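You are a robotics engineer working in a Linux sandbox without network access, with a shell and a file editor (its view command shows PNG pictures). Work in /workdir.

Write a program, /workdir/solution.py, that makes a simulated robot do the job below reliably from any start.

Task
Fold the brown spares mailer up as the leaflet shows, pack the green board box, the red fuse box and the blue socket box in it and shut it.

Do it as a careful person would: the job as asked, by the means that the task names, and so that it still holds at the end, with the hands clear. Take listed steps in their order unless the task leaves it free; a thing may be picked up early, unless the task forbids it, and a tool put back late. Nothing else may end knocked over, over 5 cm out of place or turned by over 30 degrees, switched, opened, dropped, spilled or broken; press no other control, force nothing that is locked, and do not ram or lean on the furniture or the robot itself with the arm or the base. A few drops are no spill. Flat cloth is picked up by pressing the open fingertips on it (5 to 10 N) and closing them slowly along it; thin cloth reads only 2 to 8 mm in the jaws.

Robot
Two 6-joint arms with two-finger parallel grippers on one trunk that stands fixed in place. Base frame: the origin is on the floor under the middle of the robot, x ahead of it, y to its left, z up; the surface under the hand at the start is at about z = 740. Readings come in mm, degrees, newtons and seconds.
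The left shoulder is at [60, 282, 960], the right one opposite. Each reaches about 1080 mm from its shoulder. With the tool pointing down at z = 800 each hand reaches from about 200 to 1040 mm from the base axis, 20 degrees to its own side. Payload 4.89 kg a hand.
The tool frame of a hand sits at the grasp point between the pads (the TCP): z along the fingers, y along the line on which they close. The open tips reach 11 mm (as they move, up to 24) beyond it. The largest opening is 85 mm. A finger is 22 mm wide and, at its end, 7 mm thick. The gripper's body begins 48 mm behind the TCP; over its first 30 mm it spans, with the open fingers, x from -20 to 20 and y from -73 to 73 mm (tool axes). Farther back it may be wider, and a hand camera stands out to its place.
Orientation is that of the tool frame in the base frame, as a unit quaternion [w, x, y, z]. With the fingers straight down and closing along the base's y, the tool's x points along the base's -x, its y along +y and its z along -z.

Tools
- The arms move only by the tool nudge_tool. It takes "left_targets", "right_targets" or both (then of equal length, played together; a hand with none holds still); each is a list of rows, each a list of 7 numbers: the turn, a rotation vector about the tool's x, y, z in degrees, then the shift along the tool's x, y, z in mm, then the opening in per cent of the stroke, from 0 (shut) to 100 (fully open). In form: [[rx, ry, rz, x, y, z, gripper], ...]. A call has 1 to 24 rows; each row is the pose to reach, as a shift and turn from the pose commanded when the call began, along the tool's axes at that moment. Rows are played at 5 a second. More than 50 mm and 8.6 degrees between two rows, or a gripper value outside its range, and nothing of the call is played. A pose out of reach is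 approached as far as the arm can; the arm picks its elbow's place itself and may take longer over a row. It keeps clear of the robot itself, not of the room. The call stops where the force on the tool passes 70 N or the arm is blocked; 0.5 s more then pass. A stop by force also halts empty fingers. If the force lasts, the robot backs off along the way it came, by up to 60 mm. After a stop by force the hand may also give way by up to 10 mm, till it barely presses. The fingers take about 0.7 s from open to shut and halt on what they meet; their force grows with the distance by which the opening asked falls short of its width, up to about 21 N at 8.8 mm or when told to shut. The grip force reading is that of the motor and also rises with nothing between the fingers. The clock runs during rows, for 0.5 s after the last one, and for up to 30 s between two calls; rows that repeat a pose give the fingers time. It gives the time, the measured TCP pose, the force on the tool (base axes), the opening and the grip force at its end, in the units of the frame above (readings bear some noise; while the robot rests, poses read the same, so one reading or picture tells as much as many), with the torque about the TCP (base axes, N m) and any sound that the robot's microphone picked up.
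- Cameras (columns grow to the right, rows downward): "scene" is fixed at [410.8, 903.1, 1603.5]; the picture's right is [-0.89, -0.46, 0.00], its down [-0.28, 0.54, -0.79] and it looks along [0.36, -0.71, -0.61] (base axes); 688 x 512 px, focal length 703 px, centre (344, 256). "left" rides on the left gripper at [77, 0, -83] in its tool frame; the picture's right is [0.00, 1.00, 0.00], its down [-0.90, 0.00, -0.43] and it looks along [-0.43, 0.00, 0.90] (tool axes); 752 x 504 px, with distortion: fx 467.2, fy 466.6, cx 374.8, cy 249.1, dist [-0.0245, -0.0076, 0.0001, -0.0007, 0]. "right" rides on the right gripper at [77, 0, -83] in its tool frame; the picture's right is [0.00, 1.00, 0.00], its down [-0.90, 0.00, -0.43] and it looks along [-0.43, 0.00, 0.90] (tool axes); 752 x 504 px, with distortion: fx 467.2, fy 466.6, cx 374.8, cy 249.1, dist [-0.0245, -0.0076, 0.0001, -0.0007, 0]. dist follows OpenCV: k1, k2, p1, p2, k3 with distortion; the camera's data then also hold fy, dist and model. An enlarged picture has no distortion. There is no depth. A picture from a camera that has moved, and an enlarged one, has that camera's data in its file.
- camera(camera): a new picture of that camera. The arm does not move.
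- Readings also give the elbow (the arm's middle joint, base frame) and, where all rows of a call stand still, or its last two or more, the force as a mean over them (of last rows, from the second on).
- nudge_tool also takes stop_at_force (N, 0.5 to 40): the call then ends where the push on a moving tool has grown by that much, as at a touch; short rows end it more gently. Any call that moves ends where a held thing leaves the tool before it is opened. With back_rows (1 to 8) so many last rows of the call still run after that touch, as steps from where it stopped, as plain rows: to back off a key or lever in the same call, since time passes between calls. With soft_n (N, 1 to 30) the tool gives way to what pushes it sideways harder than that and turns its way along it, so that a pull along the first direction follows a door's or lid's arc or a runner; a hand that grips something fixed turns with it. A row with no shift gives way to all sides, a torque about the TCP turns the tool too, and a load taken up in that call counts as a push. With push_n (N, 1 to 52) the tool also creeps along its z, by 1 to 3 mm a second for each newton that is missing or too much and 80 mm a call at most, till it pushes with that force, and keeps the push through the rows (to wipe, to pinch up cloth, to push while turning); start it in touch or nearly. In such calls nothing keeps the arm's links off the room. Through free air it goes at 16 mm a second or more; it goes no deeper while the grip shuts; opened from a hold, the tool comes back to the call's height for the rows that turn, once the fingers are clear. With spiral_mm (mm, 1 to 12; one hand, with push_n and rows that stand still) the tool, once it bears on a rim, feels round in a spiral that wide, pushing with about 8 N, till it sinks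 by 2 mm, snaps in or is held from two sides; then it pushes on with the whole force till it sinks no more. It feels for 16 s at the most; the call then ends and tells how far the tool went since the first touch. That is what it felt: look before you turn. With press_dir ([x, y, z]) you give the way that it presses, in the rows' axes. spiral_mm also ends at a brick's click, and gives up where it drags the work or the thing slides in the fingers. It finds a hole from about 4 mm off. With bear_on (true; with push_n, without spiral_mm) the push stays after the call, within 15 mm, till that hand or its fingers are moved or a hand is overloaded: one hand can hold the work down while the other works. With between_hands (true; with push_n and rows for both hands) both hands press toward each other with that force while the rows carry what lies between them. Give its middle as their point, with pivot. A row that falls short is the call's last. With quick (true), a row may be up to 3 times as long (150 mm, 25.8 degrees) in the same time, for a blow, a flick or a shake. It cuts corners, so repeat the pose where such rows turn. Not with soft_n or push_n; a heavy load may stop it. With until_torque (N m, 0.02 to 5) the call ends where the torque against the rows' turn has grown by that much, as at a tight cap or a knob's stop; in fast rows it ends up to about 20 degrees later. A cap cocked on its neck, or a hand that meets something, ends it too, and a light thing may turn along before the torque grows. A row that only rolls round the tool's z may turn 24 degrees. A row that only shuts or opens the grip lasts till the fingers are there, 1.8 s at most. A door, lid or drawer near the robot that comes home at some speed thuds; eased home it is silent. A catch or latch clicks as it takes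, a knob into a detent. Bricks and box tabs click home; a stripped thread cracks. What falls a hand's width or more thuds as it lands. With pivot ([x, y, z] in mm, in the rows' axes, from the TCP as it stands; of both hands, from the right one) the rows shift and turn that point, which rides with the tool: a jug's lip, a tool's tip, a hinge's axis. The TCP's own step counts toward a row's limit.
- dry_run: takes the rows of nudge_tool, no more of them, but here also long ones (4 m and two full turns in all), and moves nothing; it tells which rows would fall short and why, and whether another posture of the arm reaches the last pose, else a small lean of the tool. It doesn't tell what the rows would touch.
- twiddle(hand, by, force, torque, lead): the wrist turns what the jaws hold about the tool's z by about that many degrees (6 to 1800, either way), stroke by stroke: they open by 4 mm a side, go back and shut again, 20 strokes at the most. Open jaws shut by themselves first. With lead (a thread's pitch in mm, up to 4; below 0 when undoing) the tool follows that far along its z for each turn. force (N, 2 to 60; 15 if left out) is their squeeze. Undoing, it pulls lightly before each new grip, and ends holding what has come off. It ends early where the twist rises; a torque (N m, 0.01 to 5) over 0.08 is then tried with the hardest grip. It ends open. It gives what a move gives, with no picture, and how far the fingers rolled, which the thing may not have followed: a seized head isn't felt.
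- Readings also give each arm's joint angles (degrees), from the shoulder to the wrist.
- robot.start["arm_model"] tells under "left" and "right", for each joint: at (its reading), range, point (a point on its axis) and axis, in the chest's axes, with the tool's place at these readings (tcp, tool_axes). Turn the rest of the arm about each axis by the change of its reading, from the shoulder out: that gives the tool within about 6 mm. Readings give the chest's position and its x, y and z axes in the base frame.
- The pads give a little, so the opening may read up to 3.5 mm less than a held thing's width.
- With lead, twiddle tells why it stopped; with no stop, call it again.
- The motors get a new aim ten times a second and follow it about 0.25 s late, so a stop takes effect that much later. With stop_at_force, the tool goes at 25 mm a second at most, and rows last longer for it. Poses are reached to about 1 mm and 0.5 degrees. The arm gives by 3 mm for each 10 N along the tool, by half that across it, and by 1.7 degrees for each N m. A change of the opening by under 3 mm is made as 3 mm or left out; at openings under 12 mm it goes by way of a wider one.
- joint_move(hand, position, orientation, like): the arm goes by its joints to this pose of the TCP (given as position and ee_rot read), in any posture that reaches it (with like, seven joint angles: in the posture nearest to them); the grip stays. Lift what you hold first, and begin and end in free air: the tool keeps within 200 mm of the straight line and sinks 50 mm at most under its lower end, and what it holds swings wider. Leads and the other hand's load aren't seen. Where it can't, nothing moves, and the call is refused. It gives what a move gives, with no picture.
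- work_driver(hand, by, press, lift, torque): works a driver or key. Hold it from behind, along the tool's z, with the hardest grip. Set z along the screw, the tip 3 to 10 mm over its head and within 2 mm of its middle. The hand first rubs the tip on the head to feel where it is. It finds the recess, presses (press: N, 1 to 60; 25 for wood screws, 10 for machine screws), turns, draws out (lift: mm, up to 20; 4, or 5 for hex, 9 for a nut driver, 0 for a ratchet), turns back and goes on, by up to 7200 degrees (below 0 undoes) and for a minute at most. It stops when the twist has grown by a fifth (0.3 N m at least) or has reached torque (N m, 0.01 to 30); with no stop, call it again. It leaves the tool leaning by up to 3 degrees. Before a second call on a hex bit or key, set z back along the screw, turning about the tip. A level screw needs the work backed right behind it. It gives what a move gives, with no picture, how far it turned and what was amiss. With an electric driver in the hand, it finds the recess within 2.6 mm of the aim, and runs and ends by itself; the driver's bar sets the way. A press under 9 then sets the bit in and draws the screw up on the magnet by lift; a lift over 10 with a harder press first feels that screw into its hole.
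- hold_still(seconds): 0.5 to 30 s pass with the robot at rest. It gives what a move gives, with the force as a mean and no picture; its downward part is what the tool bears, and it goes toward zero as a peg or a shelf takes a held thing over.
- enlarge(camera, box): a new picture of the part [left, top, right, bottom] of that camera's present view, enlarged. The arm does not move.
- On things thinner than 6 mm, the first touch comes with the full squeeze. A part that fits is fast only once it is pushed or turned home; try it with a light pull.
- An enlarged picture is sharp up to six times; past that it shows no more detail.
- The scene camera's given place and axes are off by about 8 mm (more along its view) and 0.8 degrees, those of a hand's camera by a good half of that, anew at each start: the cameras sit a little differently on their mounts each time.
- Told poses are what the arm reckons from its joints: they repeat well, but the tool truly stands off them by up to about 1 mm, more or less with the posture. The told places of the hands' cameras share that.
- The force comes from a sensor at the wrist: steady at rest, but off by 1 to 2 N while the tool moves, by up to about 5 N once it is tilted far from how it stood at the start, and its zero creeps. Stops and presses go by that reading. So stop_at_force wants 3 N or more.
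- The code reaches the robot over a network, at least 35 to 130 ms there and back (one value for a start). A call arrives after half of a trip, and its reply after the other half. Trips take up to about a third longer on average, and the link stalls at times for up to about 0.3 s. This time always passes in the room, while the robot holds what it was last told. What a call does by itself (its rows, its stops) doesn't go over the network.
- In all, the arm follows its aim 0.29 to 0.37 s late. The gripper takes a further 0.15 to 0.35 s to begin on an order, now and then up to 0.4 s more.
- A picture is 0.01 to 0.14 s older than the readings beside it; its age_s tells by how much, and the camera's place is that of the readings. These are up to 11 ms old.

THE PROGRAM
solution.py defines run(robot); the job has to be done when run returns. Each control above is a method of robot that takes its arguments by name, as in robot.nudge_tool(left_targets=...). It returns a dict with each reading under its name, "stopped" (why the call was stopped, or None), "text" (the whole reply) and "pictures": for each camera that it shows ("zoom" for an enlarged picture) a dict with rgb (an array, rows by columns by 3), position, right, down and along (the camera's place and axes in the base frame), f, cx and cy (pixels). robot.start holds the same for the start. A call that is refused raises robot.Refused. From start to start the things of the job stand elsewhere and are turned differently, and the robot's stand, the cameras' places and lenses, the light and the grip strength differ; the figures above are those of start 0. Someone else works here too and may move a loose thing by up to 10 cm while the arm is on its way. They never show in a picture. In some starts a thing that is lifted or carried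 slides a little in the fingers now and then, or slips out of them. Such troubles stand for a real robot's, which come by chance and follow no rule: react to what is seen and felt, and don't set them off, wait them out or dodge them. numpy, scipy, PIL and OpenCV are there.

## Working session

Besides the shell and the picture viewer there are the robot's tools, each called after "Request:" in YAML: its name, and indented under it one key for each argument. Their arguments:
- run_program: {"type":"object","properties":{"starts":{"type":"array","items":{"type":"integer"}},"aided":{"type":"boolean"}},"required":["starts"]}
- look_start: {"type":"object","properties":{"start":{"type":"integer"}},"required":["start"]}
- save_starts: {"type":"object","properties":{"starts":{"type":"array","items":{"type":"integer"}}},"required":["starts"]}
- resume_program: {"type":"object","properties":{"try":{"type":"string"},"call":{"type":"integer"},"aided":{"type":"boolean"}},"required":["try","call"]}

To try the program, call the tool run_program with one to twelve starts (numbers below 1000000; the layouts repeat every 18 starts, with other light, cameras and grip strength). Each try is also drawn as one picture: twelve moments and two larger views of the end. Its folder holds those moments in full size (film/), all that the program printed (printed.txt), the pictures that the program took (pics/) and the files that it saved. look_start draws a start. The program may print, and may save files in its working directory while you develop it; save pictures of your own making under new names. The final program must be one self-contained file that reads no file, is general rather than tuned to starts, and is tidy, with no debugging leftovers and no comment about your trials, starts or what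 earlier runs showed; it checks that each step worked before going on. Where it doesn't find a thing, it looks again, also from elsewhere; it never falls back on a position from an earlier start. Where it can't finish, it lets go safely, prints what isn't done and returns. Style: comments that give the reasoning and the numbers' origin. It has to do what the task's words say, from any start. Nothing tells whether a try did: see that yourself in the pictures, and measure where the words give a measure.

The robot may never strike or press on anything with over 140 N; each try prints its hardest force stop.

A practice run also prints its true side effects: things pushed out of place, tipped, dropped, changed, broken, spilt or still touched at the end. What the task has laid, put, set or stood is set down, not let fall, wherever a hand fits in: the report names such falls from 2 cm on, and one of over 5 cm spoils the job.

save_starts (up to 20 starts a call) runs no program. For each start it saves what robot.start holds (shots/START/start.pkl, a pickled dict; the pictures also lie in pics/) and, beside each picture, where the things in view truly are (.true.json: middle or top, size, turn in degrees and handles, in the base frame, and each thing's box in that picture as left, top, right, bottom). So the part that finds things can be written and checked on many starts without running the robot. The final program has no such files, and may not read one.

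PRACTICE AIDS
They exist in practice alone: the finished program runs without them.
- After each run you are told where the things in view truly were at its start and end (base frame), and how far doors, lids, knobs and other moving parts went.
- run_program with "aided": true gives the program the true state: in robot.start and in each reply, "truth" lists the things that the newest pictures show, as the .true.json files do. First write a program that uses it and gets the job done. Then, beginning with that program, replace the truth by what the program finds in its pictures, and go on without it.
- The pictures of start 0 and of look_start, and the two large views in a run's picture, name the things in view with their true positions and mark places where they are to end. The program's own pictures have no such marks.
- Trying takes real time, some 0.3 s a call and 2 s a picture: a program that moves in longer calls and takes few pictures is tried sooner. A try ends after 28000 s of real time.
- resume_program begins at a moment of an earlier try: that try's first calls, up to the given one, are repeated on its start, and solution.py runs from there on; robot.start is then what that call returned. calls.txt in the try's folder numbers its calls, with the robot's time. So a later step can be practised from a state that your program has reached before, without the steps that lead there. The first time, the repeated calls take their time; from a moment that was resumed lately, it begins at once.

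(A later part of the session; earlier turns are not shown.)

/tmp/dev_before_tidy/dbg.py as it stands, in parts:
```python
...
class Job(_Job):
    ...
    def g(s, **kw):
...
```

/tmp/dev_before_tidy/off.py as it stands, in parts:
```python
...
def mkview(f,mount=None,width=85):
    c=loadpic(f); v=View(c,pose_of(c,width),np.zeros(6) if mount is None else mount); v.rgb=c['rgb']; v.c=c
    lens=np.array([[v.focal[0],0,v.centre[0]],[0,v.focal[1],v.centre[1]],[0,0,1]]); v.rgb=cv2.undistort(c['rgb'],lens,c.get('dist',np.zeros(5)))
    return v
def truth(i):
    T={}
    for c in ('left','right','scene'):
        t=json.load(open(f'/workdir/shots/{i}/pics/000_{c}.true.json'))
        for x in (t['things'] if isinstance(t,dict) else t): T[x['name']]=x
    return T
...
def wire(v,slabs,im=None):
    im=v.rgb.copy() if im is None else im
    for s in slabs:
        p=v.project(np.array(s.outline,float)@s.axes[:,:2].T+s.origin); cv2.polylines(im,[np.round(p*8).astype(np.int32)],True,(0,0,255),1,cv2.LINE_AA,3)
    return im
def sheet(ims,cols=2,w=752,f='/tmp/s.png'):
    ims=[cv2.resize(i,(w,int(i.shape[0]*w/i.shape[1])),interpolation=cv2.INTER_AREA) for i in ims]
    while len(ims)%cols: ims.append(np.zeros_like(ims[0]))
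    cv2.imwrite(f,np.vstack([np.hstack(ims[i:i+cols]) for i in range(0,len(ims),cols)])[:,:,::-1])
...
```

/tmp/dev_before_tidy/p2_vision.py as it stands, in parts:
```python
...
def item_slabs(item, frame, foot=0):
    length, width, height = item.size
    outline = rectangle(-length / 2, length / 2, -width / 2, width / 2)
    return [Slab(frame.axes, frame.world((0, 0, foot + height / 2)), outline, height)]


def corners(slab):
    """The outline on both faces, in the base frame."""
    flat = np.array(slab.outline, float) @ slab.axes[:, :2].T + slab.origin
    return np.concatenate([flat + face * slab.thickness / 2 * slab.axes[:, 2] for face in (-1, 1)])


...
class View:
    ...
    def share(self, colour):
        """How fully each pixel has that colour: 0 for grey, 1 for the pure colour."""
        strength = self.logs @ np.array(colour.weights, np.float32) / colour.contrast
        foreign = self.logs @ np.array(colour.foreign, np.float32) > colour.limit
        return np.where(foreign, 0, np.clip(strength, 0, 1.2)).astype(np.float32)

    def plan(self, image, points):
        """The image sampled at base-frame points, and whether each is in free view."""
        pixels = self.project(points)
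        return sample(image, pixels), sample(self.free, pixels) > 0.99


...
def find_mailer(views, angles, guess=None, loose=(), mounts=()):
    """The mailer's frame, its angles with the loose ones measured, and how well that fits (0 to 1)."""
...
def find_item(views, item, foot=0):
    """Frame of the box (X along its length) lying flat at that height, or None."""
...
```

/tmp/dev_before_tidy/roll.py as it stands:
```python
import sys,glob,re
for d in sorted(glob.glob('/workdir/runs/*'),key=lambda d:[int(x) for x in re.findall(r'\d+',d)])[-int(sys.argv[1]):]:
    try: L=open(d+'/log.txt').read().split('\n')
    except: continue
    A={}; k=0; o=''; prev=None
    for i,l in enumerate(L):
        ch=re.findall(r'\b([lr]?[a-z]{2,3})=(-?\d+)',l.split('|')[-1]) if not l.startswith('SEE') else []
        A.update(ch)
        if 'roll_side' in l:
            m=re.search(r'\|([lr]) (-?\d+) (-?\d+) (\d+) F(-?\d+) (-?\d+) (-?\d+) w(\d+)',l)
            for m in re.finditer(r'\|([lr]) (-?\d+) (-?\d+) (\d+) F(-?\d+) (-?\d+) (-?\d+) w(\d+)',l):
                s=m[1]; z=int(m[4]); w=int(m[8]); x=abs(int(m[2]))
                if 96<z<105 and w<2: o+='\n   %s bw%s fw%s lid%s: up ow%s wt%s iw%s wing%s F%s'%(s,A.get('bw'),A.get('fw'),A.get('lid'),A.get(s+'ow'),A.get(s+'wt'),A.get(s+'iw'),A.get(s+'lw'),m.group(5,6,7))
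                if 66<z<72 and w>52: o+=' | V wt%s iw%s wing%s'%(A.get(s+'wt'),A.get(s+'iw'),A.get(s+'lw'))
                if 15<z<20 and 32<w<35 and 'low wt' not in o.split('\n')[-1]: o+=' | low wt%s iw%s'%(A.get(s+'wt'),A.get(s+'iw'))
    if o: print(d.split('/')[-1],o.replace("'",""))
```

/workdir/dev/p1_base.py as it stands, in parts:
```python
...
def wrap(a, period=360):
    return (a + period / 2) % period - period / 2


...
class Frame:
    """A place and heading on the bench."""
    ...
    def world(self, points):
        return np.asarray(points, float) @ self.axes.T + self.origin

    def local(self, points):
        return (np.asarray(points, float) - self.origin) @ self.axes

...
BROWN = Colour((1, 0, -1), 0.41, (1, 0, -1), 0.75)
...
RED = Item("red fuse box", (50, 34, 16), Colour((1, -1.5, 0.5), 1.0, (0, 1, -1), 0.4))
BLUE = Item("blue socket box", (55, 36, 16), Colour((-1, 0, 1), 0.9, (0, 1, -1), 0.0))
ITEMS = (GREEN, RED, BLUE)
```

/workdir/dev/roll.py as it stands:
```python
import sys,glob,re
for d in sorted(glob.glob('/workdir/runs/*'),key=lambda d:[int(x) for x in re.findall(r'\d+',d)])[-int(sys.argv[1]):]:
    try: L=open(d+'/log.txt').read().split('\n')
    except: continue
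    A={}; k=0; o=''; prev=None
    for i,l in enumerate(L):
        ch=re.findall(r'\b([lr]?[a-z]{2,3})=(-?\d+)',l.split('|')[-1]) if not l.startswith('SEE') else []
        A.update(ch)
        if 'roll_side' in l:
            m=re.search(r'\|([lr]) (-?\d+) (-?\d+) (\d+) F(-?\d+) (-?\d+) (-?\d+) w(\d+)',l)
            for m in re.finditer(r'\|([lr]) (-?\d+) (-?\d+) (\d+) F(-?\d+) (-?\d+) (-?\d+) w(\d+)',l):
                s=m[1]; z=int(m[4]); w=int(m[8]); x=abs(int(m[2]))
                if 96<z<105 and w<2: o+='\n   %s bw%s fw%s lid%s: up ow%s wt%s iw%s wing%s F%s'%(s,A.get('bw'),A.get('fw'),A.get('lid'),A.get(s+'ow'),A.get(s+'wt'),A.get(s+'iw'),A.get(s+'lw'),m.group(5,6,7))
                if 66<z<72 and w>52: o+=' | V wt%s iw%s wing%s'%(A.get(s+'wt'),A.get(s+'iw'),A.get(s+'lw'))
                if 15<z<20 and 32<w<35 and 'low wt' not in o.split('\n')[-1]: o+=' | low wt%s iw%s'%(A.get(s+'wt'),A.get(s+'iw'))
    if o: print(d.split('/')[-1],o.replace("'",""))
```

Request:
save_starts:
  starts: [1020,1021,1022,1023,1024,1025,1026,1027,1028,1029,1030,1031,1032,1033,1034,1035,1036,1037,1038,1039]

```text
shots/1020: start.pkl, pics/000_scene.true.json, pics/000_right.true.json, pics/000_left.true.json
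shots/1021: start.pkl, pics/000_scene.true.json, pics/000_right.true.json, pics/000_left.true.json
shots/1022: start.pkl, pics/000_scene.true.json, pics/000_right.true.json, pics/000_left.true.json
shots/1023: start.pkl, pics/000_scene.true.json, pics/000_right.true.json, pics/000_left.true.json
shots/1024: start.pkl, pics/000_scene.true.json, pics/000_right.true.json, pics/000_left.true.json
shots/1025: start.pkl, pics/000_scene.true.json, pics/000_right.true.json, pics/000_left.true.json
shots/1026: start.pkl, pics/000_scene.true.json, pics/000_right.true.json, pics/000_left.true.json
shots/1027: start.pkl, pics/000_scene.true.json, pics/000_right.true.json, pics/000_left.true.json
shots/1028: start.pkl, pics/000_scene.true.json, pics/000_right.true.json, pics/000_left.true.json
shots/1029: start.pkl, pics/000_scene.true.json, pics/000_right.true.json, pics/000_left.true.json
shots/1030: start.pkl, pics/000_scene.true.json, pics/000_right.true.json, pics/000_left.true.json
shots/1031: start.pkl, pics/000_scene.true.json, pics/000_right.true.json, pics/000_left.true.json
shots/1032: start.pkl, pics/000_scene.true.json, pics/000_right.true.json, pics/000_left.true.json
shots/1033: start.pkl, pics/000_scene.true.json, pics/000_right.true.json, pics/000_left.true.json
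shots/1034: start.pkl, pics/000_scene.true.json, pics/000_right.true.json, pics/000_left.true.json
shots/1035: start.pkl, pics/000_scene.true.json, pics/000_right.true.json, pics/000_left.true.json
shots/1036: start.pkl, pics/000_scene.true.json, pics/000_right.true.json, pics/000_left.true.json
shots/1037: start.pkl, pics/000_scene.true.json, pics/000_right.true.json, pics/000_left.true.json
shots/1038: start.pkl, pics/000_scene.true.json, pics/000_right.true.json, pics/000_left.true.json
shots/1039: start.pkl, pics/000_scene.true.json, pics/000_right.true.json, pics/000_left.true.json
```

Request:
save_starts:
  starts: [1040,1041,1042,1043,1044,1045,1046,1047,1048,1049,1050,1051,1052,1053,1054,1055,1056,1057,1058,1059]

```text
shots/1040: start.pkl, pics/000_scene.true.json, pics/000_right.true.json, pics/000_left.true.json
shots/1041: start.pkl, pics/000_scene.true.json, pics/000_right.true.json, pics/000_left.true.json
shots/1042: start.pkl, pics/000_scene.true.json, pics/000_right.true.json, pics/000_left.true.json
shots/1043: start.pkl, pics/000_scene.true.json, pics/000_right.true.json, pics/000_left.true.json
shots/1044: start.pkl, pics/000_scene.true.json, pics/000_right.true.json, pics/000_left.true.json
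shots/1045: start.pkl, pics/000_scene.true.json, pics/000_right.true.json, pics/000_left.true.json
shots/1046: start.pkl, pics/000_scene.true.json, pics/000_right.true.json, pics/000_left.true.json
shots/1047: start.pkl, pics/000_scene.true.json, pics/000_right.true.json, pics/000_left.true.json
shots/1048: start.pkl, pics/000_scene.true.json, pics/000_right.true.json, pics/000_left.true.json
shots/1049: start.pkl, pics/000_scene.true.json, pics/000_right.true.json, pics/000_left.true.json
shots/1050: start.pkl, pics/000_scene.true.json, pics/000_right.true.json, pics/000_left.true.json
shots/1051: start.pkl, pics/000_scene.true.json, pics/000_right.true.json, pics/000_left.true.json
shots/1052: start.pkl, pics/000_scene.true.json, pics/000_right.true.json, pics/000_left.true.json
shots/1053: start.pkl, pics/000_scene.true.json, pics/000_right.true.json, pics/000_left.true.json
shots/1054: start.pkl, pics/000_scene.true.json, pics/000_right.true.json, pics/000_left.true.json
shots/1055: start.pkl, pics/000_scene.true.json, pics/000_right.true.json, pics/000_left.true.json
shots/1056: start.pkl, pics/000_scene.true.json, pics/000_right.true.json, pics/000_left.true.json
shots/1057: start.pkl, pics/000_scene.true.json, pics/000_right.true.json, pics/000_left.true.json
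shots/1058: start.pkl, pics/000_scene.true.json, pics/000_right.true.json, pics/000_left.true.json
shots/1059: start.pkl, pics/000_scene.true.json, pics/000_right.true.json, pics/000_left.true.json
```

```bash
cd /workdir; cat > dev/vis.py <<'E'
exec(open('/workdir/dev/off.py').read())
for i in range(int(sys.argv[1]),int(sys.argv[2])):
    T=truth(i); vs=[mkview(f'/workdir/shots/{i}/pics/000_{c}') for c in ('left','right')]
    m=T['brown spares mailer']
    box,_,fit=find_mailer(vs,{},mounts=[v.mount for v in vs])
    o='%d L%d fit %.2f e%.0f y%.1f'%(i,i%18,fit,np.linalg.norm(box.local(m['centre'])[:2]),wrap(m['yaw']-box.yaw))
    # colour contrasts
    F=Frame(*m['centre'][:2],m['yaw']); x,y=np.meshgrid(np.arange(-200,200,5),np.arange(-40,40,5)); P=F.world(np.dstack([x,y,0*x+3]))
    for v in vs:
        s,fr=v.plan(v.share(BROWN),P); o+=' br%.2f'%(np.median(s[fr]) if fr.sum()>50 else -1)
    o+=' lum'+'/'.join('%d'%np.median(v.rgb) for v in vs)
    for it in ITEMS:
        t=T.get(it.name); g=find_item(vs,it)
        if not t: continue
        out=corners(*item_slabs(it,Frame(*t['centre'][:2],t['yaw'])))[None]
        vis=any(v.plan(v.free,out)[1].all() for v in vs)
        o+=' %s:%s'%(it.name[0], ('%.0f/%.0f'%(np.linalg.norm(g.local(t['centre'])[:2]),abs(wrap(t['yaw']-g.yaw,180))) if g else 'MISS' if vis else '-'))
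    print(o,flush=True)
E
python3 dev/vis.py 1000 1060
```

```text
1000 L10 fit 0.98 e2 y0.4 br1.04 br1.04 lum169/171 g:5/0 r:3/0 b:-
1001 L11 fit 0.97 e1 y0.4 br1.02 br1.02 lum183/163 g:- r:3/0 b:-
1002 L12 fit 0.98 e7 y0.0 br1.07 br1.07 lum166/160 g:6/0 r:MISS b:12/0
1003 L13 fit 1.00 e3 y0.1 br1.07 br1.01 lum174/150 g:- r:4/0 b:3/1
1004 L14 fit 0.98 e6 y-0.4 br1.01 br1.00 lum198/175 g:- r:11/0 b:10/1
1005 L15 fit 0.96 e4 y-0.1 br1.04 br1.00 lum196/161 g:4/1 r:- b:5/0
1006 L16 fit 0.95 e3 y0.5 br1.02 br0.99 lum174/186 g:- r:5/1 b:4/0
1007 L17 fit 0.97 e2 y-0.3 br1.03 br1.01 lum172/184 g:1/0 r:- b:-
1008 L0 fit 0.98 e2 y0.1 br1.05 br1.04 lum161/186 g:5/0 r:1/0 b:3/0
1009 L1 fit 0.99 e7 y0.4 br1.01 br1.01 lum211/181 g:5/0 r:MISS b:-
1010 L2 fit 0.98 e1 y0.1 br1.04 br1.01 lum175/168 g:- r:2/0 b:2/0
1011 L3 fit 0.94 e9 y-0.0 br1.04 br1.00 lum168/169 g:- r:9/1 b:8/0
1012 L4 fit 0.93 e12 y-0.2 br1.03 br1.01 lum183/143 g:- r:18/0 b:19/1
1013 L5 fit 0.93 e0 y0.5 br1.04 br1.00 lum168/207 g:- r:3/0 b:-
1014 L6 fit 0.91 e3 y-0.1 br1.04 br-1.00 lum173/143 g:5/0 r:- b:-
1015 L7 fit 0.94 e3 y0.4 br1.03 br1.00 lum176/168 g:- r:2/0 b:2/0
1016 L8 fit 0.97 e3 y0.0 br1.03 br1.03 lum196/156 g:3/1 r:5/0 b:MISS
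1017 L9 fit 0.96 e1 y0.4 br1.05 br1.02 lum180/178 g:2/0 r:4/1 b:3/0
1018 L10 fit 0.98 e4 y0.5 br1.02 br1.03 lum202/171 g:8/0 r:3/1 b:-
1019 L11 fit 0.98 e7 y0.3 br1.04 br1.03 lum198/176 g:14/1 r:- b:-
1020 L12 fit 0.95 e8 y0.2 br1.08 br1.06 lum142/139 g:10/0 r:12/1 b:10/0
1021 L13 fit 0.98 e7 y-0.0 br1.11 br1.05 lum189/174 g:- r:8/0 b:7/0
1022 L14 fit 0.98 e3 y-0.2 br1.03 br1.03 lum207/165 g:- r:7/0 b:8/0
1023 L15 fit 0.95 e7 y-0.4 br1.02 br0.99 lum182/184 g:- r:- b:8/0
1024 L16 fit 0.98 e4 y-0.1 br1.02 br1.00 lum183/184 g:- r:4/0 b:-
1025 L17 fit 0.97 e4 y-0.0 br1.05 br1.08 lum170/158 g:6/0 r:6/2 b:-
1026 L0 fit 0.95 e3 y0.4 br1.02 br1.02 lum203/188 g:2/0 r:4/1 b:3/1
1027 L1 fit 0.97 e6 y0.2 br1.05 br1.03 lum131/175 g:- r:6/1 b:7/1
1028 L2 fit 0.98 e3 y0.4 br1.03 br1.02 lum148/163 g:- r:1/0 b:2/1
1029 L3 fit 0.96 e3 y0.2 br1.08 br1.06 lum176/158 g:5/0 r:4/0 b:5/1
1030 L4 fit 0.99 e3 y-0.1 br1.05 br1.04 lum148/172 g:- r:10/0 b:12/1
1031 L5 fit 0.96 e7 y-0.2 br1.06 br1.04 lum166/151 g:7/0 r:10/1 b:13/0
1032 L6 fit 0.96 e4 y0.3 br1.03 br1.01 lum186/174 g:5/0 r:3/0 b:1/1
1033 L7 fit 0.98 e3 y0.3 br1.02 br1.01 lum195/186 g:- r:- b:-
1034 L8 fit 0.97 e3 y0.4 br1.05 br1.05 lum190/141 g:5/0 r:- b:-
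1035 L9 fit 0.95 e3 y0.3 br1.05 br1.04 lum170/175 g:2/1 r:9/1 b:6/1
1036 L10 fit 0.98 e3 y0.3 br0.78 br1.00 lum251/167 g:- r:4/1 b:6/1
1037 L11 fit 0.94 e3 y0.2 br1.04 br1.04 lum187/156 g:- r:4/1 b:8/0
1038 L12 fit 0.97 e7 y-0.3 br1.02 br1.01 lum179/185 g:10/1 r:- b:MISS
1039 L13 fit 0.99 e1 y-0.3 br1.03 br1.00 lum180/184 g:- r:5/0 b:3/0
1040 L14 fit 0.95 e4 y0.2 br1.03 br1.01 lum171/157 g:5/1 r:4/0 b:3/0
1041 L15 fit 0.97 e4 y0.2 br1.02 br1.01 lum185/187 g:- r:- b:6/1
1042 L16 fit 0.98 e3 y0.4 br1.03 br-1.00 lum185/159 g:3/0 r:- b:-
1043 L17 fit 0.98 e1 y-0.3 br1.02 br1.02 lum155/171 g:- r:- b:-
1044 L0 fit 0.97 e5 y0.3 br1.06 br1.06 lum190/165 g:8/1 r:5/0 b:10/0
1045 L1 fit 0.99 e3 y0.2 br1.01 br1.02 lum196/178 g:- r:6/1 b:-
1046 L2 fit 1.00 e5 y0.4 br1.05 br1.04 lum171/157 g:5/0 r:4/0 b:5/1
1047 L3 fit 0.95 e6 y0.1 br1.01 br0.99 lum189/162 g:7/0 r:8/0 b:10/0
1048 L4 fit 0.98 e2 y-0.4 br1.03 br1.00 lum186/197 g:- r:9/0 b:-
1049 L5 fit 0.95 e6 y0.6 br1.02 br1.01 lum193/155 g:5/1 r:6/0 b:-
1050 L6 fit 0.99 e8 y0.0 br1.06 br1.05 lum180/184 g:9/0 r:6/1 b:4/1
1051 L7 fit 0.95 e5 y0.5 br1.05 br1.04 lum175/154 g:- r:- b:-
1052 L8 fit 0.99 e4 y-0.1 br1.01 br1.00 lum190/183 g:7/1 r:- b:14/0
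1053 L9 fit 0.96 e4 y0.2 br1.01 br1.00 lum188/162 g:7/1 r:10/0 b:7/0
1054 L10 fit 0.98 e2 y0.2 br1.04 br1.04 lum179/162 g:5/0 r:2/0 b:4/1
1055 L11 fit 0.96 e3 y0.4 br1.01 br1.03 lum184/178 g:- r:5/1 b:5/0
1056 L12 fit 0.95 e1 y0.9 br1.01 br0.99 lum206/174 g:4/1 r:- b:6/1
1057 L13 fit 0.99 e5 y0.3 br1.03 br-1.00 lum185/192 g:7/0 r:9/0 b:7/0
1058 L14 fit 0.98 e3 y-0.7 br1.03 br1.02 lum188/163 g:6/2 r:10/0 b:10/1
1059 L15 fit 0.95 e3 y0.4 br1.03 br1.00 lum155/202 g:- r:4/1 b:-
```

```bash
cd /workdir; cat > /tmp/v.py <<'E'
exec(open('/workdir/dev/off.py').read())
ims=[]
for i,c,it in ((1036,'left',None),(1036,'right',None),(1002,None,RED),(1009,None,RED),(1016,None,BLUE),(1038,None,BLUE)):
    T=truth(i)
    for cam in ([c] if c else ('left','right')):
        v=mkview(f'/workdir/shots/{i}/pics/000_{cam}')
        if it:
            t=T[it.name]; sl=item_slabs(it,Frame(*t['centre'][:2],t['yaw']))
            if not v.plan(v.free,corners(*sl)[None])[1].all(): continue
            ims.append(wire(v,sl)); break
        else: ims.append(v.rgb)
sheet(ims,2,640)
E
python3 /tmp/v.py
```

```text
(no output)
```

View /tmp/s.png

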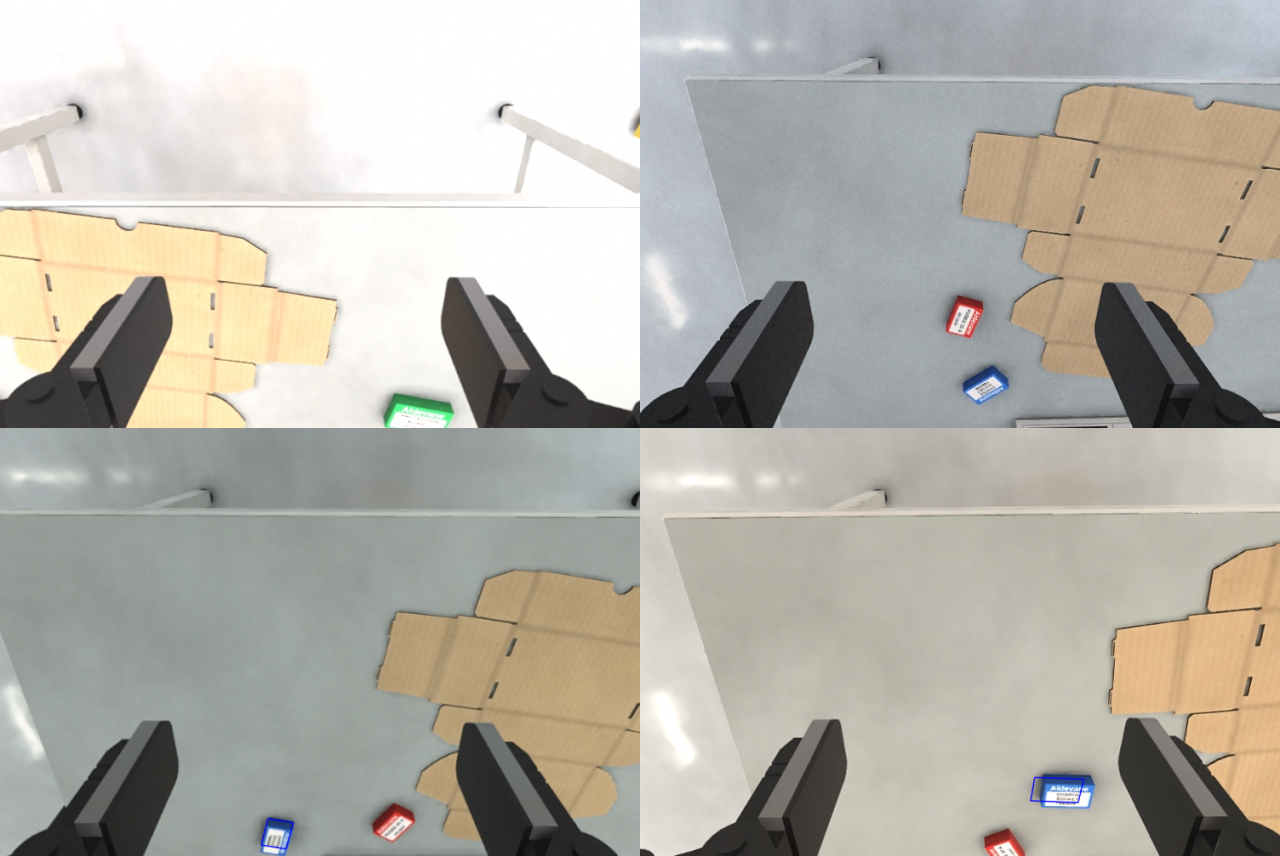

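Request:
run_program:
  starts: [1036,1027,1012]
  aided: true

```text
start 1036: the program ran to its end; ended at 636 s after 276 calls; force stops 0; side effects: none; picture: runs/050_start1036/film.png
truly, at the start (base frame, mm): brown spares mailer middle [762.0, -92.0, 741.0], turned -98.0 degrees; green board box middle [920.0, 238.0, 748.0], turned 76.0 degrees; brown spares mailer inside top [766.0, -93.0, 743.0], turned -98.0 degrees; red fuse box middle [923.0, -313.0, 748.0], turned -18.0 degrees; blue socket box middle [1046.0, -281.0, 748.0], turned -49.0 degrees; brown spares mailer left front ear middle [696.0, 32.0, 741.0], turned to -0.0 degrees (shut 90.0, open 0.0); brown spares mailer right inner wall middle [735.0, -281.0, 741.0], turned to 0.0 degrees (shut 90.0, open 0.0); brown spares mailer right wall top middle [740.0, -249.0, 741.0], turned to 0.0 degrees (shut 90.0, open 0.0); brown spares mailer front wall middle [678.0, -80.0, 741.0], turned to 0.0 degrees (shut 90.0, open 0.0); brown spares mailer right front ear middle [664.0, -193.0, 741.0], turned to -0.0 degrees (shut 90.0, open 0.0); brown spares mailer left wall top middle [784.0, 64.0, 741.0], turned to 0.0 degrees (shut 90.0, open 0.0); brown spares mailer left inner wall middle [789.0, 97.0, 741.0], turned to 0.0 degrees (shut 90.0, open 0.0); brown spares mailer right outer wall middle [744.0, -215.0, 741.0], turned to -0.0 degrees (shut 90.0, open 0.0); brown spares mailer left outer wall middle [779.0, 31.0, 741.0], turned to -0.0 degrees (shut 90.0, open 0.0); brown spares mailer right back ear middle [828.0, -217.0, 741.0], turned to 0.0 degrees (shut 90.0, open 0.0); brown spares mailer left back ear middle [860.0, 9.0, 741.0], turned to 0.0 degrees (shut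 90.0, open 0.0)
truly, at the end (base frame, mm): brown spares mailer right wall top middle [709.0, -93.0, 803.0], turned to 80.7 degrees (shut 90.0, open 0.0); brown spares mailer left wall top middle [704.0, 87.0, 803.0], turned to 81.8 degrees (shut 90.0, open 0.0); brown spares mailer right lid wing middle [709.0, -82.0, 780.0], turned to 96.3 degrees (shut 90.0, open 0.0); brown spares mailer left lid wing middle [705.0, 76.0, 780.0], turned to 97.2 degrees (shut 90.0, open 0.0); brown spares mailer right outer wall middle [709.0, -96.0, 772.0], turned to 89.6 degrees (shut 90.0, open 0.0); brown spares mailer right inner wall middle [709.0, -89.0, 774.0], turned to 98.5 degrees (shut 90.0, open 0.0); brown spares mailer left outer wall middle [704.0, 90.0, 772.0], turned to 89.6 degrees (shut 90.0, open 0.0); brown spares mailer left inner wall middle [704.0, 83.0, 773.0], turned to 97.4 degrees (shut 90.0, open 0.0); brown spares mailer lid middle [707.0, -3.0, 802.0], turned to 89.5 degrees (shut 90.0, open 0.0); brown spares mailer tuck flap middle [655.0, -4.0, 774.0], turned to 90.1 degrees (shut 90.0, open 0.0); brown spares mailer front wall middle [652.0, -4.0, 772.0], turned to 89.2 degrees (shut 90.0, open 0.0); brown spares mailer back wall middle [760.0, -2.0, 772.0], turned to 91.2 degrees (shut 90.0, open 0.0)
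truly, parts that move: brown spares mailer left front ear turns from 90 (shut) to 0 (open) degrees: -0 at the start, -3 to 150.5 on the way, 89.5 at the end; brown spares mailer right inner wall turns from 90 (shut) to 0 (open) degrees: 0 at the start, 0 to 109.1 on the way, 98.5 at the end; brown spares mailer right wall top turns from 90 (shut) to 0 (open) degrees: 0 at the start, 0 to 98.1 on the way, 80.7 at the end; brown spares mailer front wall turns from 90 (shut) to 0 (open) degrees: 0 at the start, -0.2 to 136 on the way, 89.2 at the end; brown spares mailer right front ear turns from 90 (shut) to 0 (open) degrees: -0 at the start, -3 to 152.2 on the way, 89.5 at the end; brown spares mailer left wall top turns from 90 (shut) to 0 (open) degrees: 0 at the start, -0.4 to 97.9 on the way, 81.8 at the end; brown spares mailer left inner wall turns from 90 (shut) to 0 (open) degrees: 0 at the start, 0 to 109.6 on the way, 97.4 at the end; brown spares mailer right outer wall turns from 90 (shut) to 0 (open) degrees: -0 at the start, -0 to 89.9 on the way, 89.6 at the end
The mailer is folded, packed and shut.

start 1027: the program ran to its end; ended at 656 s after 281 calls; force stops 0; side effects: none; picture: runs/050_start1027/film.png
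truly, at the start (base frame, mm): brown spares mailer middle [819.0, 4.0, 741.0], turned 64.0 degrees; green board box middle [960.0, 376.0, 748.0], turned -15.0 degrees; brown spares mailer inside top [816.0, 5.0, 743.0], turned 64.0 degrees; red fuse box middle [876.0, -273.0, 748.0], turned 96.0 degrees; blue socket box middle [1006.0, -285.0, 748.0], turned -73.0 degrees; brown spares mailer left inner wall middle [735.0, -168.0, 741.0], turned to 0.0 degrees (shut 90.0, open 0.0); brown spares mailer left wall top middle [749.0, -138.0, 741.0], turned to 0.0 degrees (shut 90.0, open 0.0); brown spares mailer tuck flap middle [598.0, 113.0, 741.0], turned to -0.0 degrees (shut 90.0, open 0.0); brown spares mailer left outer wall middle [764.0, -108.0, 741.0], turned to -0.0 degrees (shut 90.0, open 0.0); brown spares mailer left front ear middle [843.0, -135.0, 741.0], turned to -0.0 degrees (shut 90.0, open 0.0); brown spares mailer lid middle [669.0, 78.0, 741.0], turned to -0.0 degrees (shut 90.0, open 0.0); brown spares mailer right lid wing middle [715.0, 171.0, 741.0], turned to 0.0 degrees (shut 90.0, open 0.0); brown spares mailer left back ear middle [694.0, -62.0, 741.0], turned to 0.0 degrees (shut 90.0, open 0.0); brown spares mailer left lid wing middle [623.0, -16.0, 741.0], turned to 0.0 degrees (shut 90.0, open 0.0); brown spares mailer back wall middle [743.0, 41.0, 741.0], turned to -0.0 degrees (shut 90.0, open 0.0); brown spares mailer right back ear middle [795.0, 142.0, 741.0], turned to 0.0 degrees (shut 90.0, open 0.0)
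truly, at the end (base frame, mm): brown spares mailer right wall top middle [658.0, -99.0, 803.0], turned to 81.4 degrees (shut 90.0, open 0.0); brown spares mailer left wall top middle [656.0, 82.0, 803.0], turned to 81.5 degrees (shut 90.0, open 0.0); brown spares mailer right lid wing middle [658.0, -88.0, 779.0], turned to 96.2 degrees (shut 90.0, open 0.0); brown spares mailer right outer wall middle [658.0, -102.0, 772.0], turned to 89.6 degrees (shut 90.0, open 0.0); brown spares mailer left lid wing middle [656.0, 71.0, 780.0], turned to 96.2 degrees (shut 90.0, open 0.0); brown spares mailer right inner wall middle [658.0, -95.0, 774.0], turned to 97.8 degrees (shut 90.0, open 0.0); brown spares mailer left outer wall middle [656.0, 85.0, 772.0], turned to 89.6 degrees (shut 90.0, open 0.0); brown spares mailer left inner wall middle [656.0, 78.0, 774.0], turned to 97.8 degrees (shut 90.0, open 0.0); brown spares mailer lid middle [657.0, -8.0, 802.0], turned to 89.6 degrees (shut 90.0, open 0.0); brown spares mailer tuck flap middle [605.0, -9.0, 774.0], turned to 90.0 degrees (shut 90.0, open 0.0); brown spares mailer front wall middle [602.0, -9.0, 772.0], turned to 89.2 degrees (shut 90.0, open 0.0); brown spares mailer back wall middle [710.0, -8.0, 772.0], turned to 91.2 degrees (shut 90.0, open 0.0)
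truly, parts that move: brown spares mailer left inner wall turns from 90 (shut) to 0 (open) degrees: 0 at the start, -0.1 to 110 on the way, 97.8 at the end; brown spares mailer left wall top turns from 90 (shut) to 0 (open) degrees: 0 at the start, -0.1 to 96.4 on the way, 81.5 at the end; brown spares mailer tuck flap turns from 90 (shut) to 0 (open) degrees: -0 at the start, -0 to 120.3 on the way, 90 at the end; brown spares mailer left outer wall turns from 90 (shut) to 0 (open) degrees: -0 at the start, -0 to 90.3 on the way, 89.6 at the end; brown spares mailer left front ear turns from 90 (shut) to 0 (open) degrees: -0 at the start, -0.7 to 145.9 on the way, 89.5 at the end; brown spares mailer lid turns from 90 (shut) to 0 (open) degrees: -0 at the start, -1.2 to 89.7 on the way, 89.6 at the end; brown spares mailer right lid wing turns from 90 (shut) to 0 (open) degrees: 0 at the start, 0 to 162.6 on the way, 96.2 at the end; brown spares mailer left back ear turns from 90 (shut) to 0 (open) degrees: 0 at the start, -1.1 to 137.8 on the way, 89.5 at the end
The mailer is folded, packed and shut.

start 1012: the program ran to its end; ended at 387 s after 153 calls; force stops 0; side effects: none; picture: runs/050_start1012/film.png
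truly, at the start (base frame, mm): brown spares mailer middle [728.0, -108.0, 741.0], turned -91.0 degrees; green board box middle [811.0, 345.0, 748.0], turned -120.0 degrees; brown spares mailer inside top [732.0, -108.0, 743.0], turned -91.0 degrees; red fuse box middle [915.0, -387.0, 748.0], turned 154.0 degrees; blue socket box middle [957.0, -276.0, 748.0], turned -110.0 degrees; brown spares mailer right inner wall middle [725.0, -299.0, 741.0], turned to 0.0 degrees (shut 90.0, open 0.0); brown spares mailer right wall top middle [726.0, -266.0, 741.0], turned to 0.0 degrees (shut 90.0, open 0.0); brown spares mailer right front ear middle [643.0, -220.0, 741.0], turned to -0.0 degrees (shut 90.0, open 0.0); brown spares mailer right outer wall middle [726.0, -232.0, 741.0], turned to -0.0 degrees (shut 90.0, open 0.0); brown spares mailer left inner wall middle [731.0, 83.0, 741.0], turned to 0.0 degrees (shut 90.0, open 0.0); brown spares mailer right back ear middle [809.0, -223.0, 741.0], turned to 0.0 degrees (shut 90.0, open 0.0); brown spares mailer left front ear middle [646.0, 7.0, 741.0], turned to -0.0 degrees (shut 90.0, open 0.0); brown spares mailer left wall top middle [730.0, 50.0, 741.0], turned to 0.0 degrees (shut 90.0, open 0.0); brown spares mailer left outer wall middle [730.0, 16.0, 741.0], turned to -0.0 degrees (shut 90.0, open 0.0); brown spares mailer front wall middle [644.0, -107.0, 741.0], turned to -0.0 degrees (shut 90.0, open 0.0); brown spares mailer right lid wing middle [894.0, -215.0, 741.0], turned to 0.0 degrees (shut 90.0, open 0.0)
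truly, at the end (base frame, mm): brown spares mailer middle [650.0, -5.0, 741.0], turned -90.0 degrees; green board box middle [811.0, 345.0, 748.0], turned -120.0 degrees; brown spares mailer inside top [654.0, -5.0, 743.0], turned -90.0 degrees; red fuse box middle [915.0, -387.0, 748.0], turned 154.0 degrees; blue socket box middle [957.0, -276.0, 748.0], turned -110.0 degrees; brown spares mailer left lid wing middle [723.0, 99.0, 854.0], turned to 0.0 degrees (shut 90.0, open 0.0); brown spares mailer left inner wall middle [651.0, 97.0, 804.0], turned to 66.4 degrees (shut 90.0, open 0.0); brown spares mailer right front ear middle [614.0, -95.0, 774.0], turned to 89.9 degrees (shut 90.0, open 0.0); brown spares mailer tuck flap middle [734.0, -5.0, 932.0], turned to 1.3 degrees (shut 90.0, open 0.0); brown spares mailer right lid wing middle [722.0, -110.0, 854.0], turned to 0.0 degrees (shut 90.0, open 0.0); brown spares mailer left wall top middle [651.0, 126.0, 793.0], turned to 45.8 degrees (shut 90.0, open 0.0); brown spares mailer lid middle [722.0, -5.0, 854.0], turned to 0.3 degrees (shut 90.0, open 0.0); brown spares mailer left front ear middle [615.0, 86.0, 774.0], turned to 87.7 degrees (shut 90.0, open 0.0); brown spares mailer right back ear middle [685.0, -98.0, 774.0], turned to 81.4 degrees (shut 90.0, open 0.0); brown spares mailer left back ear middle [686.0, 88.0, 774.0], turned to 83.5 degrees (shut 90.0, open 0.0); brown spares mailer front wall middle [591.0, -4.0, 771.0], turned to 79.5 degrees (shut 90.0, open 0.0)
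truly, parts that move: brown spares mailer right inner wall turns from 90 (shut) to 0 (open) degrees: 0 at the start, 0 to 0.6 on the way, 0.5 at the end; brown spares mailer right wall top turns from 90 (shut) to 0 (open) degrees: 0 at the start, -0.3 to 0 on the way, -0.2 at the end; brown spares mailer right front ear turns from 90 (shut) to 0 (open) degrees: -0 at the start, -0 to 153.8 on the way, 89.9 at the end; brown spares mailer right outer wall turns from 90 (shut) to 0 (open) degrees: -0 at the start, -0 to 1 on the way, 0.9 at the end; brown spares mailer left inner wall turns from 90 (shut) to 0 (open) degrees: 0 at the start, 0 to 111.4 on the way, 66.4 at the end; brown spares mailer right back ear turns from 90 (shut) to 0 (open) degrees: 0 at the start, -5.2 to 141.8 on the way, 81.4 at the end; brown spares mailer left front ear turns from 90 (shut) to 0 (open) degrees: -0 at the start, -0 to 149.9 on the way, 87.7 at the end; brown spares mailer left wall top turns from 90 (shut) to 0 (open) degrees: 0 at the start, 0 to 90.4 on the way, 45.8 at the end
Stopped: the left wall's tabs do not click into their slots.  Not done: locking the side walls, packing the boxes, turning the wings in, shutting the lid
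```

```bash
cd /workdir; python3 dev/sum.py 3; python3 dev/roll.py 3; grep -E "^SEE|^EDGE" runs/050_start1012/log.txt | cut -c1-220; sed -n '/===== lock_sides/,$p' runs/050_start1012/log.txt | cut -c1-190 | head -60
```

```text
050_start1012 drags 2 setdowns 0 letgo 2 [place_b fit 0.84 err [-0.6 -0.9] -0.1] [place_b fit 0.83 err [-0.5 -1.4] -0.3] held b88 f90 [roll_side@120 (left hand): the held thing left the tool;] [roll_side@124 (left hand): the held thing left the tool;] click@8 [FAILED lock_sides GiveUp("the left wall's tabs do not click into their slots")] END 153
050_start1027 drags 3 setdowns 3 letgo 0 [survey fit 0.99 err [-7.3  0.5] 0.2] [place_b fit 0.79 err [-1.  -0.3] 0.2] [place_b fit 0.84 err [-0.5  0.2] 0.5] held b87 f84 click@1 click@1 [lower_lid@277 (left hand): the held thing left the tool;] END 281
050_start1036 drags 2 setdowns 4 letgo 0 [survey fit 0.98 err [-4.1 -2.6] 0.4] [place_b fit 0.78 err [-0.4  0.3] 0.0] [place_b fit 0.82 err [-0.2 -0.5] -0.2] held b84 f86 click@1 click@1 [lower_lid@250 (left hand): the held thing left the tool;] END 276
050_start1012 
   l bw88 fw90 lid1: up ow84 wt6 iw6 wingNone F(-2, -1, -2) | V wt74 iw12 wingNone | low wt77 iw77
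050_start1027 
   l bw87 fw84 lid1: up ow83 wt7 iw6 wingNone F(0, 1, 0) | V wt74 iw12 wingNone | low wt94 iw58
   r bw90 fw88 lid1: up ow83 wt6 iw6 wingNone F(1, 0, -1) | V wt74 iw12 wingNone | low wt96 iw56
050_start1036 
   l bw84 fw86 lid1: up ow83 wt7 iw6 wingNone F(-2, 1, -1) | V wt76 iw12 wingNone | low wt98 iw56
   r bw86 fw88 lid1: up ow83 wt7 iw6 wingNone F(0, 0, 0) | V wt73 iw12 wingNone | low wt98 iw55
SEE fit 0.97 at 731 -111 -91.0 err [-2.9 -3.2] -0.0  mounts [-3.  -1.9  2.  -0.4  0.1  0.1] [ 2.5  2.  -2.3 -0.1  0.1  0.2] |  t2.5
SEE fit 0.97 at 729 -108 -90.9 err [-0.1 -0.9] -0.1  mounts [ 3.2 -1.3  1.3 -0.  -0.3 -0.1] [ 6.6  0.6 -4.  -0.  -0.   0. ] |  t0.5
EDGE 633.9 -109.0 -90.00 
SEE fit 0.84 at 729 -109 -90.9 err [-0.6 -0.9] -0.1  |  t0.1
SEE fit 0.98 at 657 -14 -91.8 err [-0.1 -1.3] -0.2  |  t0.2
SEE fit 0.83 at 657 -15 -91.7 err [-0.5 -1.4] -0.3  |  t0.1
SEE fit 0.97 at 651 -3 -89.7 err [ 0.1 -1.1] -0.3  |  t0.2
SEE fit 0.97 at 650 -4 -91.1 err [-0.4 -1.9] 0.1 back=82 |  t0.2
SEE fit 0.96 at 653 -5 -92.1 err [-0.5 -2.9] 0.1 back=81 front=78 |  t0.2
SEE fit 0.97 at 647 -4 -90.4 err [ 0.2 -1.6] 0.4 back=72 front=79 |  t0.3
SEE fit 0.96 at 645 -5 -90.4 err [-0.6 -1.1] 0.4 back=69 front=80 |  t0.3
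===== lock_sides after call 104
105 hold_ears:940 |r 89 -18 73 F-1 1 1 w40 | M -1 -1 1 y0.4 t0|
106 hold_ears:941 |r 89 11 30 F-1 1 0 w3 | M -3 -0 2 y0.4 t0|rbe=89
107 hold_ears:953 |r 89 11 30 F-1 1 13 w3 | M -3 -0 2 y0.4 t0|
108 hold_ears:953 |r 88 10 29 F-1 -6 27 w3 | M -3 -0 2 y0.4 t0|bw=70
109 hold_ears:953 |r 88 8 25 F0 -12 34 w3 | M -3 -0 2 y0.4 t0|bw=75
110 hold_ears:953 |r 88 9 13 F-1 -5 18 w3 | M -3 4 2 y-0.6 t0|bw=88 fw=90
111 hold_ears:954 |r 89 10 12 F-1 -2 9 w3 | M -3 4 2 y0.4 t0|
112 has_room:983 DRY  every row is in reach
113 roll_side:989 |l -274 -46 86 F-2 -2 -1 w0|r 89 7 12 F0 0 9 w3 | M -2 -0 2 y0.4 t0|
114 roll_side:990 |l -211 -46 -37 F-2 -2 -2 w0|r 89 7 12 F0 2 9 w3 | M -2 -0 2 y0.4 t0|
115 roll_side:991 |l -101 -8 101 F-2 -1 -2 w0|r 89 7 12 F0 -1 8 w3 | M -2 1 2 y-0.6 t0|lbe=89 liw=6 low=84 lwt=6
116 roll_side:995 |l -90 -8 70 F0 1 1 w56|r 89 7 12 F0 1 9 w3 | M -2 1 2 y0.4 t0|liw=12 low=88 lwt=74
117 roll_side:997 |l -89 -8 57 F-1 1 3 w48|r 89 7 12 F0 1 8 w3 | M -2 1 1 y0.4 t0|liw=18 low=84 lwt=90
118 roll_side:997 |l -84 -8 46 F1 0 5 w43|r 89 7 12 F-1 2 9 w3 | M -2 1 2 y0.4 t0|liw=51 lwt=78
119 roll_side:997 |l -81 -7 32 F-1 1 2 w36|r 89 7 12 F0 1 9 w3 | M -2 1 2 y0.4 t0|liw=71 low=87 lwt=72
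120 roll_side:997 |l -80 -8 17 F0 0 1 w33 | M -2 1 2 y0.4 t0|liw=77 lwt=77 STOP stopped in row 4 (left hand): the held thing left the tool; the comman
121 roll_side:997 |l -80 -7 17 F-2 0 2 w33|r 89 7 12 F-3 2 9 w3 | M -2 1 2 y0.4 t0|
122 roll_side:1000 |l -80 -8 17 F-1 0 2 w33|r 89 7 12 F-1 1 9 w3 | M -1 1 2 y0.4 t0|
123 roll_side:1003 |l -84 -8 17 F-1 0 0 w23|r 90 7 12 F1 0 11 w3 | M -1 -0 2 y0.4 t0|liw=87 low=89
124 roll_side:1003 |l -87 -8 19 F1 0 0 w17 | M -1 1 2 y0.4 t0|liw=102 lwt=70 STOP stopped in row 2 (left hand): the held thing left the tool; the comman
125 roll_side:1003 |l -88 -8 18 F1 1 0 w17|r 90 7 12 F0 1 10 w3 | M -1 1 1 y0.4 t0|
126 click_in:1009 |l -90 -8 20 F1 1 -4 w9|r 90 7 12 F1 0 13 w3 | M 0 1 3 y0.4 t1|liw=111
127 click_in:1010 |l -90 -8 17 F-3 -6 16 w9|r 90 7 12 F0 2 13 w3 | M 0 1 1 y0.4 t0|
128 click_in:1013 |l -89 -8 17 F1 0 -2 w17|r 90 7 12 F0 0 13 w3 | M 0 1 2 y0.4 t0|liw=106
129 click_in:1009 |l -90 -8 21 F0 1 -5 w9|r 90 7 12 F1 0 13 w3 | M -1 1 3 y0.4 t1|liw=111
130 click_in:1010 |l -90 -8 17 F-3 -2 12 w9|r 90 7 12 F-1 2 13 w3 | M -1 1 1 y0.4 t0|
131 click_in:1013 |l -90 -8 17 F1 -1 0 w17|r 90 7 12 F-1 1 12 w3 | M -1 1 2 y0.4 t0|liw=105
132 click_in:1009 |l -90 -8 20 F1 0 -4 w9|r 90 7 12 F1 1 12 w3 | M -1 1 3 y0.4 t1|liw=111
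133 click_in:1010 |l -90 -7 17 F-3 -5 15 w9|r 90 7 12 F-1 3 13 w3 | M -1 2 1 y-0.6 t0|
134 click_in:1013 |l -90 -8 17 F1 0 -1 w17|r 90 7 12 F-1 1 12 w3 | M -1 1 2 y0.4 t0|liw=106
135 click_in:1009 |l -90 -8 21 F-4 1 0 w9|r 90 7 12 F2 0 12 w3 | M -1 1 3 y0.4 t1|liw=111
136 click_in:1010 |l -90 -7 18 F-5 -1 13 w9|r 90 7 12 F0 2 12 w3 | M -1 1 2 y0.4 t0|
137 click_in:1013 |l -90 -8 17 F1 0 0 w17|r 90 7 12 F0 1 12 w3 | M -1 1 2 y0.4 t0|liw=105
138 click_in:1009 |l -90 -8 20 F-2 1 -1 w9|r 90 7 12 F1 0 12 w3 | M -1 1 3 y0.4 t1|liw=111
139 click_in:1010 |l -90 -8 18 F-3 -3 18 w9|r 90 7 12 F-1 3 10 w3 | M -1 1 2 y0.4 t0|
140 click_in:1013 |l -90 -8 17 F1 0 -1 w17|r 90 7 12 F-1 0 12 w3 | M -1 1 2 y0.4 t0|liw=106
141 click_in:1009 |l -90 -8 20 F-2 1 -1 w9|r 90 7 12 F2 0 12 w3 | M -1 1 3 y0.4 t1|liw=111
142 click_in:1010 |l -90 -8 17 F-3 -5 14 w9|r 90 7 12 F-1 2 13 w3 | M -1 1 2 y-0.6 t0|
143 click_in:1013 |l -90 -8 17 F1 0 -1 w17|r 90 7 12 F-1 1 12 w3 | M -1 1 2 y0.4 t0|liw=105
144 click_in:1009 |l -90 -9 20 F0 1 -4 w9|r 90 7 12 F2 1 12 w3 | M -1 1 3 y0.4 t1|liw=111
145 click_in:1010 |l -91 -8 17 F-4 0 14 w9|r 90 7 11 F-1 2 9 w3 | M -1 1 2 y-0.6 t0|
146 click_in:1013 |l -90 -8 17 F1 0 -1 w17|r 90 7 12 F0 1 11 w3 | M -1 1 2 y0.4 t0|liw=106
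147 click_in:1009 |l -90 -8 20 F-1 1 -4 w9|r 90 7 12 F2 0 11 w3 | M -1 1 3 y0.4 t1|liw=111
148 click_in:1010 |l -90 -8 17 F-3 -1 14 w9|r 90 7 12 F-1 2 11 w3 | M -1 1 2 y-0.6 t0|
149 click_in:1013 |l -90 -8 17 F0 1 -1 w17|r 90 7 12 F0 1 11 w3 | M -1 1 2 y0.4 t0|liw=105
FAILED lock_sides GiveUp("the left wall's tabs do not click into their slots")
152 let_go:601 |l -90 -9 157 F0 0 -1 w33|r 90 7 12 F-1 1 11 w3 | M -1 1 2 y0.4 t0|liw=66
153 let_go:601 |r 90 -39 136 F-1 1 0 w19 | M 0 1 1 y0.4 t0|fw=80 lbe=84 lwt=46 rbe=81
END 153
```

```bash
cd /workdir; sed -n '/===== lock_sides/,/===== pack/p' runs/046_start39/log.txt | cut -c1-190 | head -34; ls runs/050_start1012/pics | tail -3; ls runs/050_start1012/film
```

```text
===== lock_sides after call 106
107 hold_ears:940 |r 90 -19 71 F0 1 -1 w40 | M -0 -1 1 y-0.1 t0|
108 hold_ears:941 |r 91 11 29 F0 1 0 w3 | M -1 -0 2 y-0.1 t0|rbe=87 rfe=87
109 hold_ears:953 |r 90 10 28 F0 0 11 w3 | M -1 -0 1 y-0.1 t0|
110 hold_ears:953 |r 89 8 23 F-1 -6 15 w3 | M -1 -0 2 y-0.1 t0|bw=77
111 hold_ears:953 |r 89 9 15 F-1 -2 11 w3 | M -1 2 1 y-0.1 t0|bw=86 fw=87 rfe=89
112 hold_ears:954 |r 90 9 15 F-2 -3 9 w3 | M -1 3 2 y-0.1 t0|
113 has_room:983 DRY  every row is in reach
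114 roll_side:989 |l -274 -47 86 F0 0 0 w0|r 90 5 15 F-2 -1 7 w3 | M -1 -1 2 y-0.1 t0|
115 roll_side:990 |l -210 -47 -38 F0 0 0 w0|r 90 5 15 F-2 -1 6 w3 | M -1 -1 2 y-0.1 t0|
116 roll_side:991 |l -101 -9 101 F-1 -1 0 w0|r 91 6 14 F-1 0 6 w3 | M -0 1 2 y-1.1 t0|lbe=89 liw=6 low=83 lwt=7 rbe=90
117 roll_side:995 |l -90 -8 69 F0 1 2 w55|r 91 6 14 F0 0 5 w3 | M 1 1 1 y-0.1 t0|lfe=89 liw=12 low=88 lwt=74
118 roll_side:997 |l -89 -8 58 F0 0 4 w48|r 91 6 14 F-1 1 4 w3 | M 1 1 1 y-0.1 t0|low=85 lwt=94
119 roll_side:997 |l -85 -9 45 F0 0 3 w43|r 91 6 14 F0 1 4 w3 | M 1 1 1 y-0.1 t0|liw=29 low=88 lwt=98
120 roll_side:997 |l -81 -8 31 F1 0 3 w36|r 91 6 14 F0 1 5 w3 | M 1 1 1 y-0.1 t0|liw=45
121 roll_side:997 |l -80 -8 16 F1 0 2 w33|r 91 6 14 F-1 1 5 w3 | M 1 1 1 y-0.1 t0|liw=56
122 roll_side:1000 |l -80 -8 16 F1 0 2 w33|r 91 6 14 F0 0 5 w3 | M 1 1 1 y-0.1 t0|
123 roll_side:1003 |l -84 -8 16 F3 0 0 w26|r 90 6 14 F-2 0 6 w3 | M -0 1 2 y-0.1 t0|liw=63
124 roll_side:1003 |l -88 -8 19 F3 1 0 w20|r 89 6 14 F-4 1 5 w3 | M -3 1 2 y-0.1 t1|liw=82 lwt=84 rbe=87
125 click_in:1009 |l -91 -9 21 F1 0 -3 w9|r 90 7 14 F-1 2 4 w3 | M -1 1 3 y-0.1 t1|liw=109 lwt=71
126 click_in:1010 |l -91 -8 17 F-2 -4 16 w10|r 90 6 13 F-1 0 4 w3 | M -0 1 2 y-0.1 t0|fw=88 liw=100 lwt=81 heard: click, click
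127 release:1018 |l -90 -8 17 F-1 -1 14 w9|r 90 -52 94 F0 2 -1 w35 | M -0 2 2 y-0.1 t0|bw=88 rbe=80
128 lock_sides:1031 |l -90 -9 18 F0 0 0 w9 | M -0 2 2 y-0.1 t0|
129 has_room:983 DRY  every row is in reach
130 roll_side:989 |r 274 -48 87 F-1 2 1 w0 | M -0 2 2 y-0.1 t0|
131 roll_side:990 |r 211 -48 -37 F0 2 0 w0 | M -0 2 2 y-0.1 t0|
132 roll_side:991 |r 101 -9 100 F0 2 1 w0 | M -0 2 2 y-0.1 t0|rbe=89 riw=6 row=83 rwt=7
133 roll_side:995 |r 90 -8 69 F-1 1 2 w55 | M -0 2 2 y-0.1 t0|riw=12 row=88 rwt=75
134 roll_side:997 |r 88 -8 58 F0 1 5 w48 | M -0 2 2 y-0.1 t0|row=86 rwt=95
135 roll_side:997 |r 85 -9 45 F0 0 2 w42 | M -0 2 2 y-0.1 t0|riw=29 row=88 rwt=98
136 roll_side:997 |r 80 -9 31 F-1 0 2 w37 | M -0 2 2 y-0.1 t0|riw=44
137 roll_side:997 |r 80 -8 17 F-1 0 1 w33 | M -0 2 2 y-0.1 t0|riw=55
138 roll_side:1000 |l -90 -9 18 F2 0 0 w9|r 79 -8 17 F0 0 0 w33 | M -0 2 2 y-0.1 t0|
139 roll_side:1003 |l -89 -9 18 F5 0 0 w9|r 84 -9 16 F-3 1 0 w26 | M 1 2 2 y-0.1 t0|riw=63
187_scene.png
188_zoom.json
188_zoom.png
00_0s.png
01_29s.png
02_49s.png
03_78s.png
04_95s.png
05_131s.png
06_156s.png
07_194s.png
08_230s.png
09_288s.png
10_341s.png
11_387s.png
```

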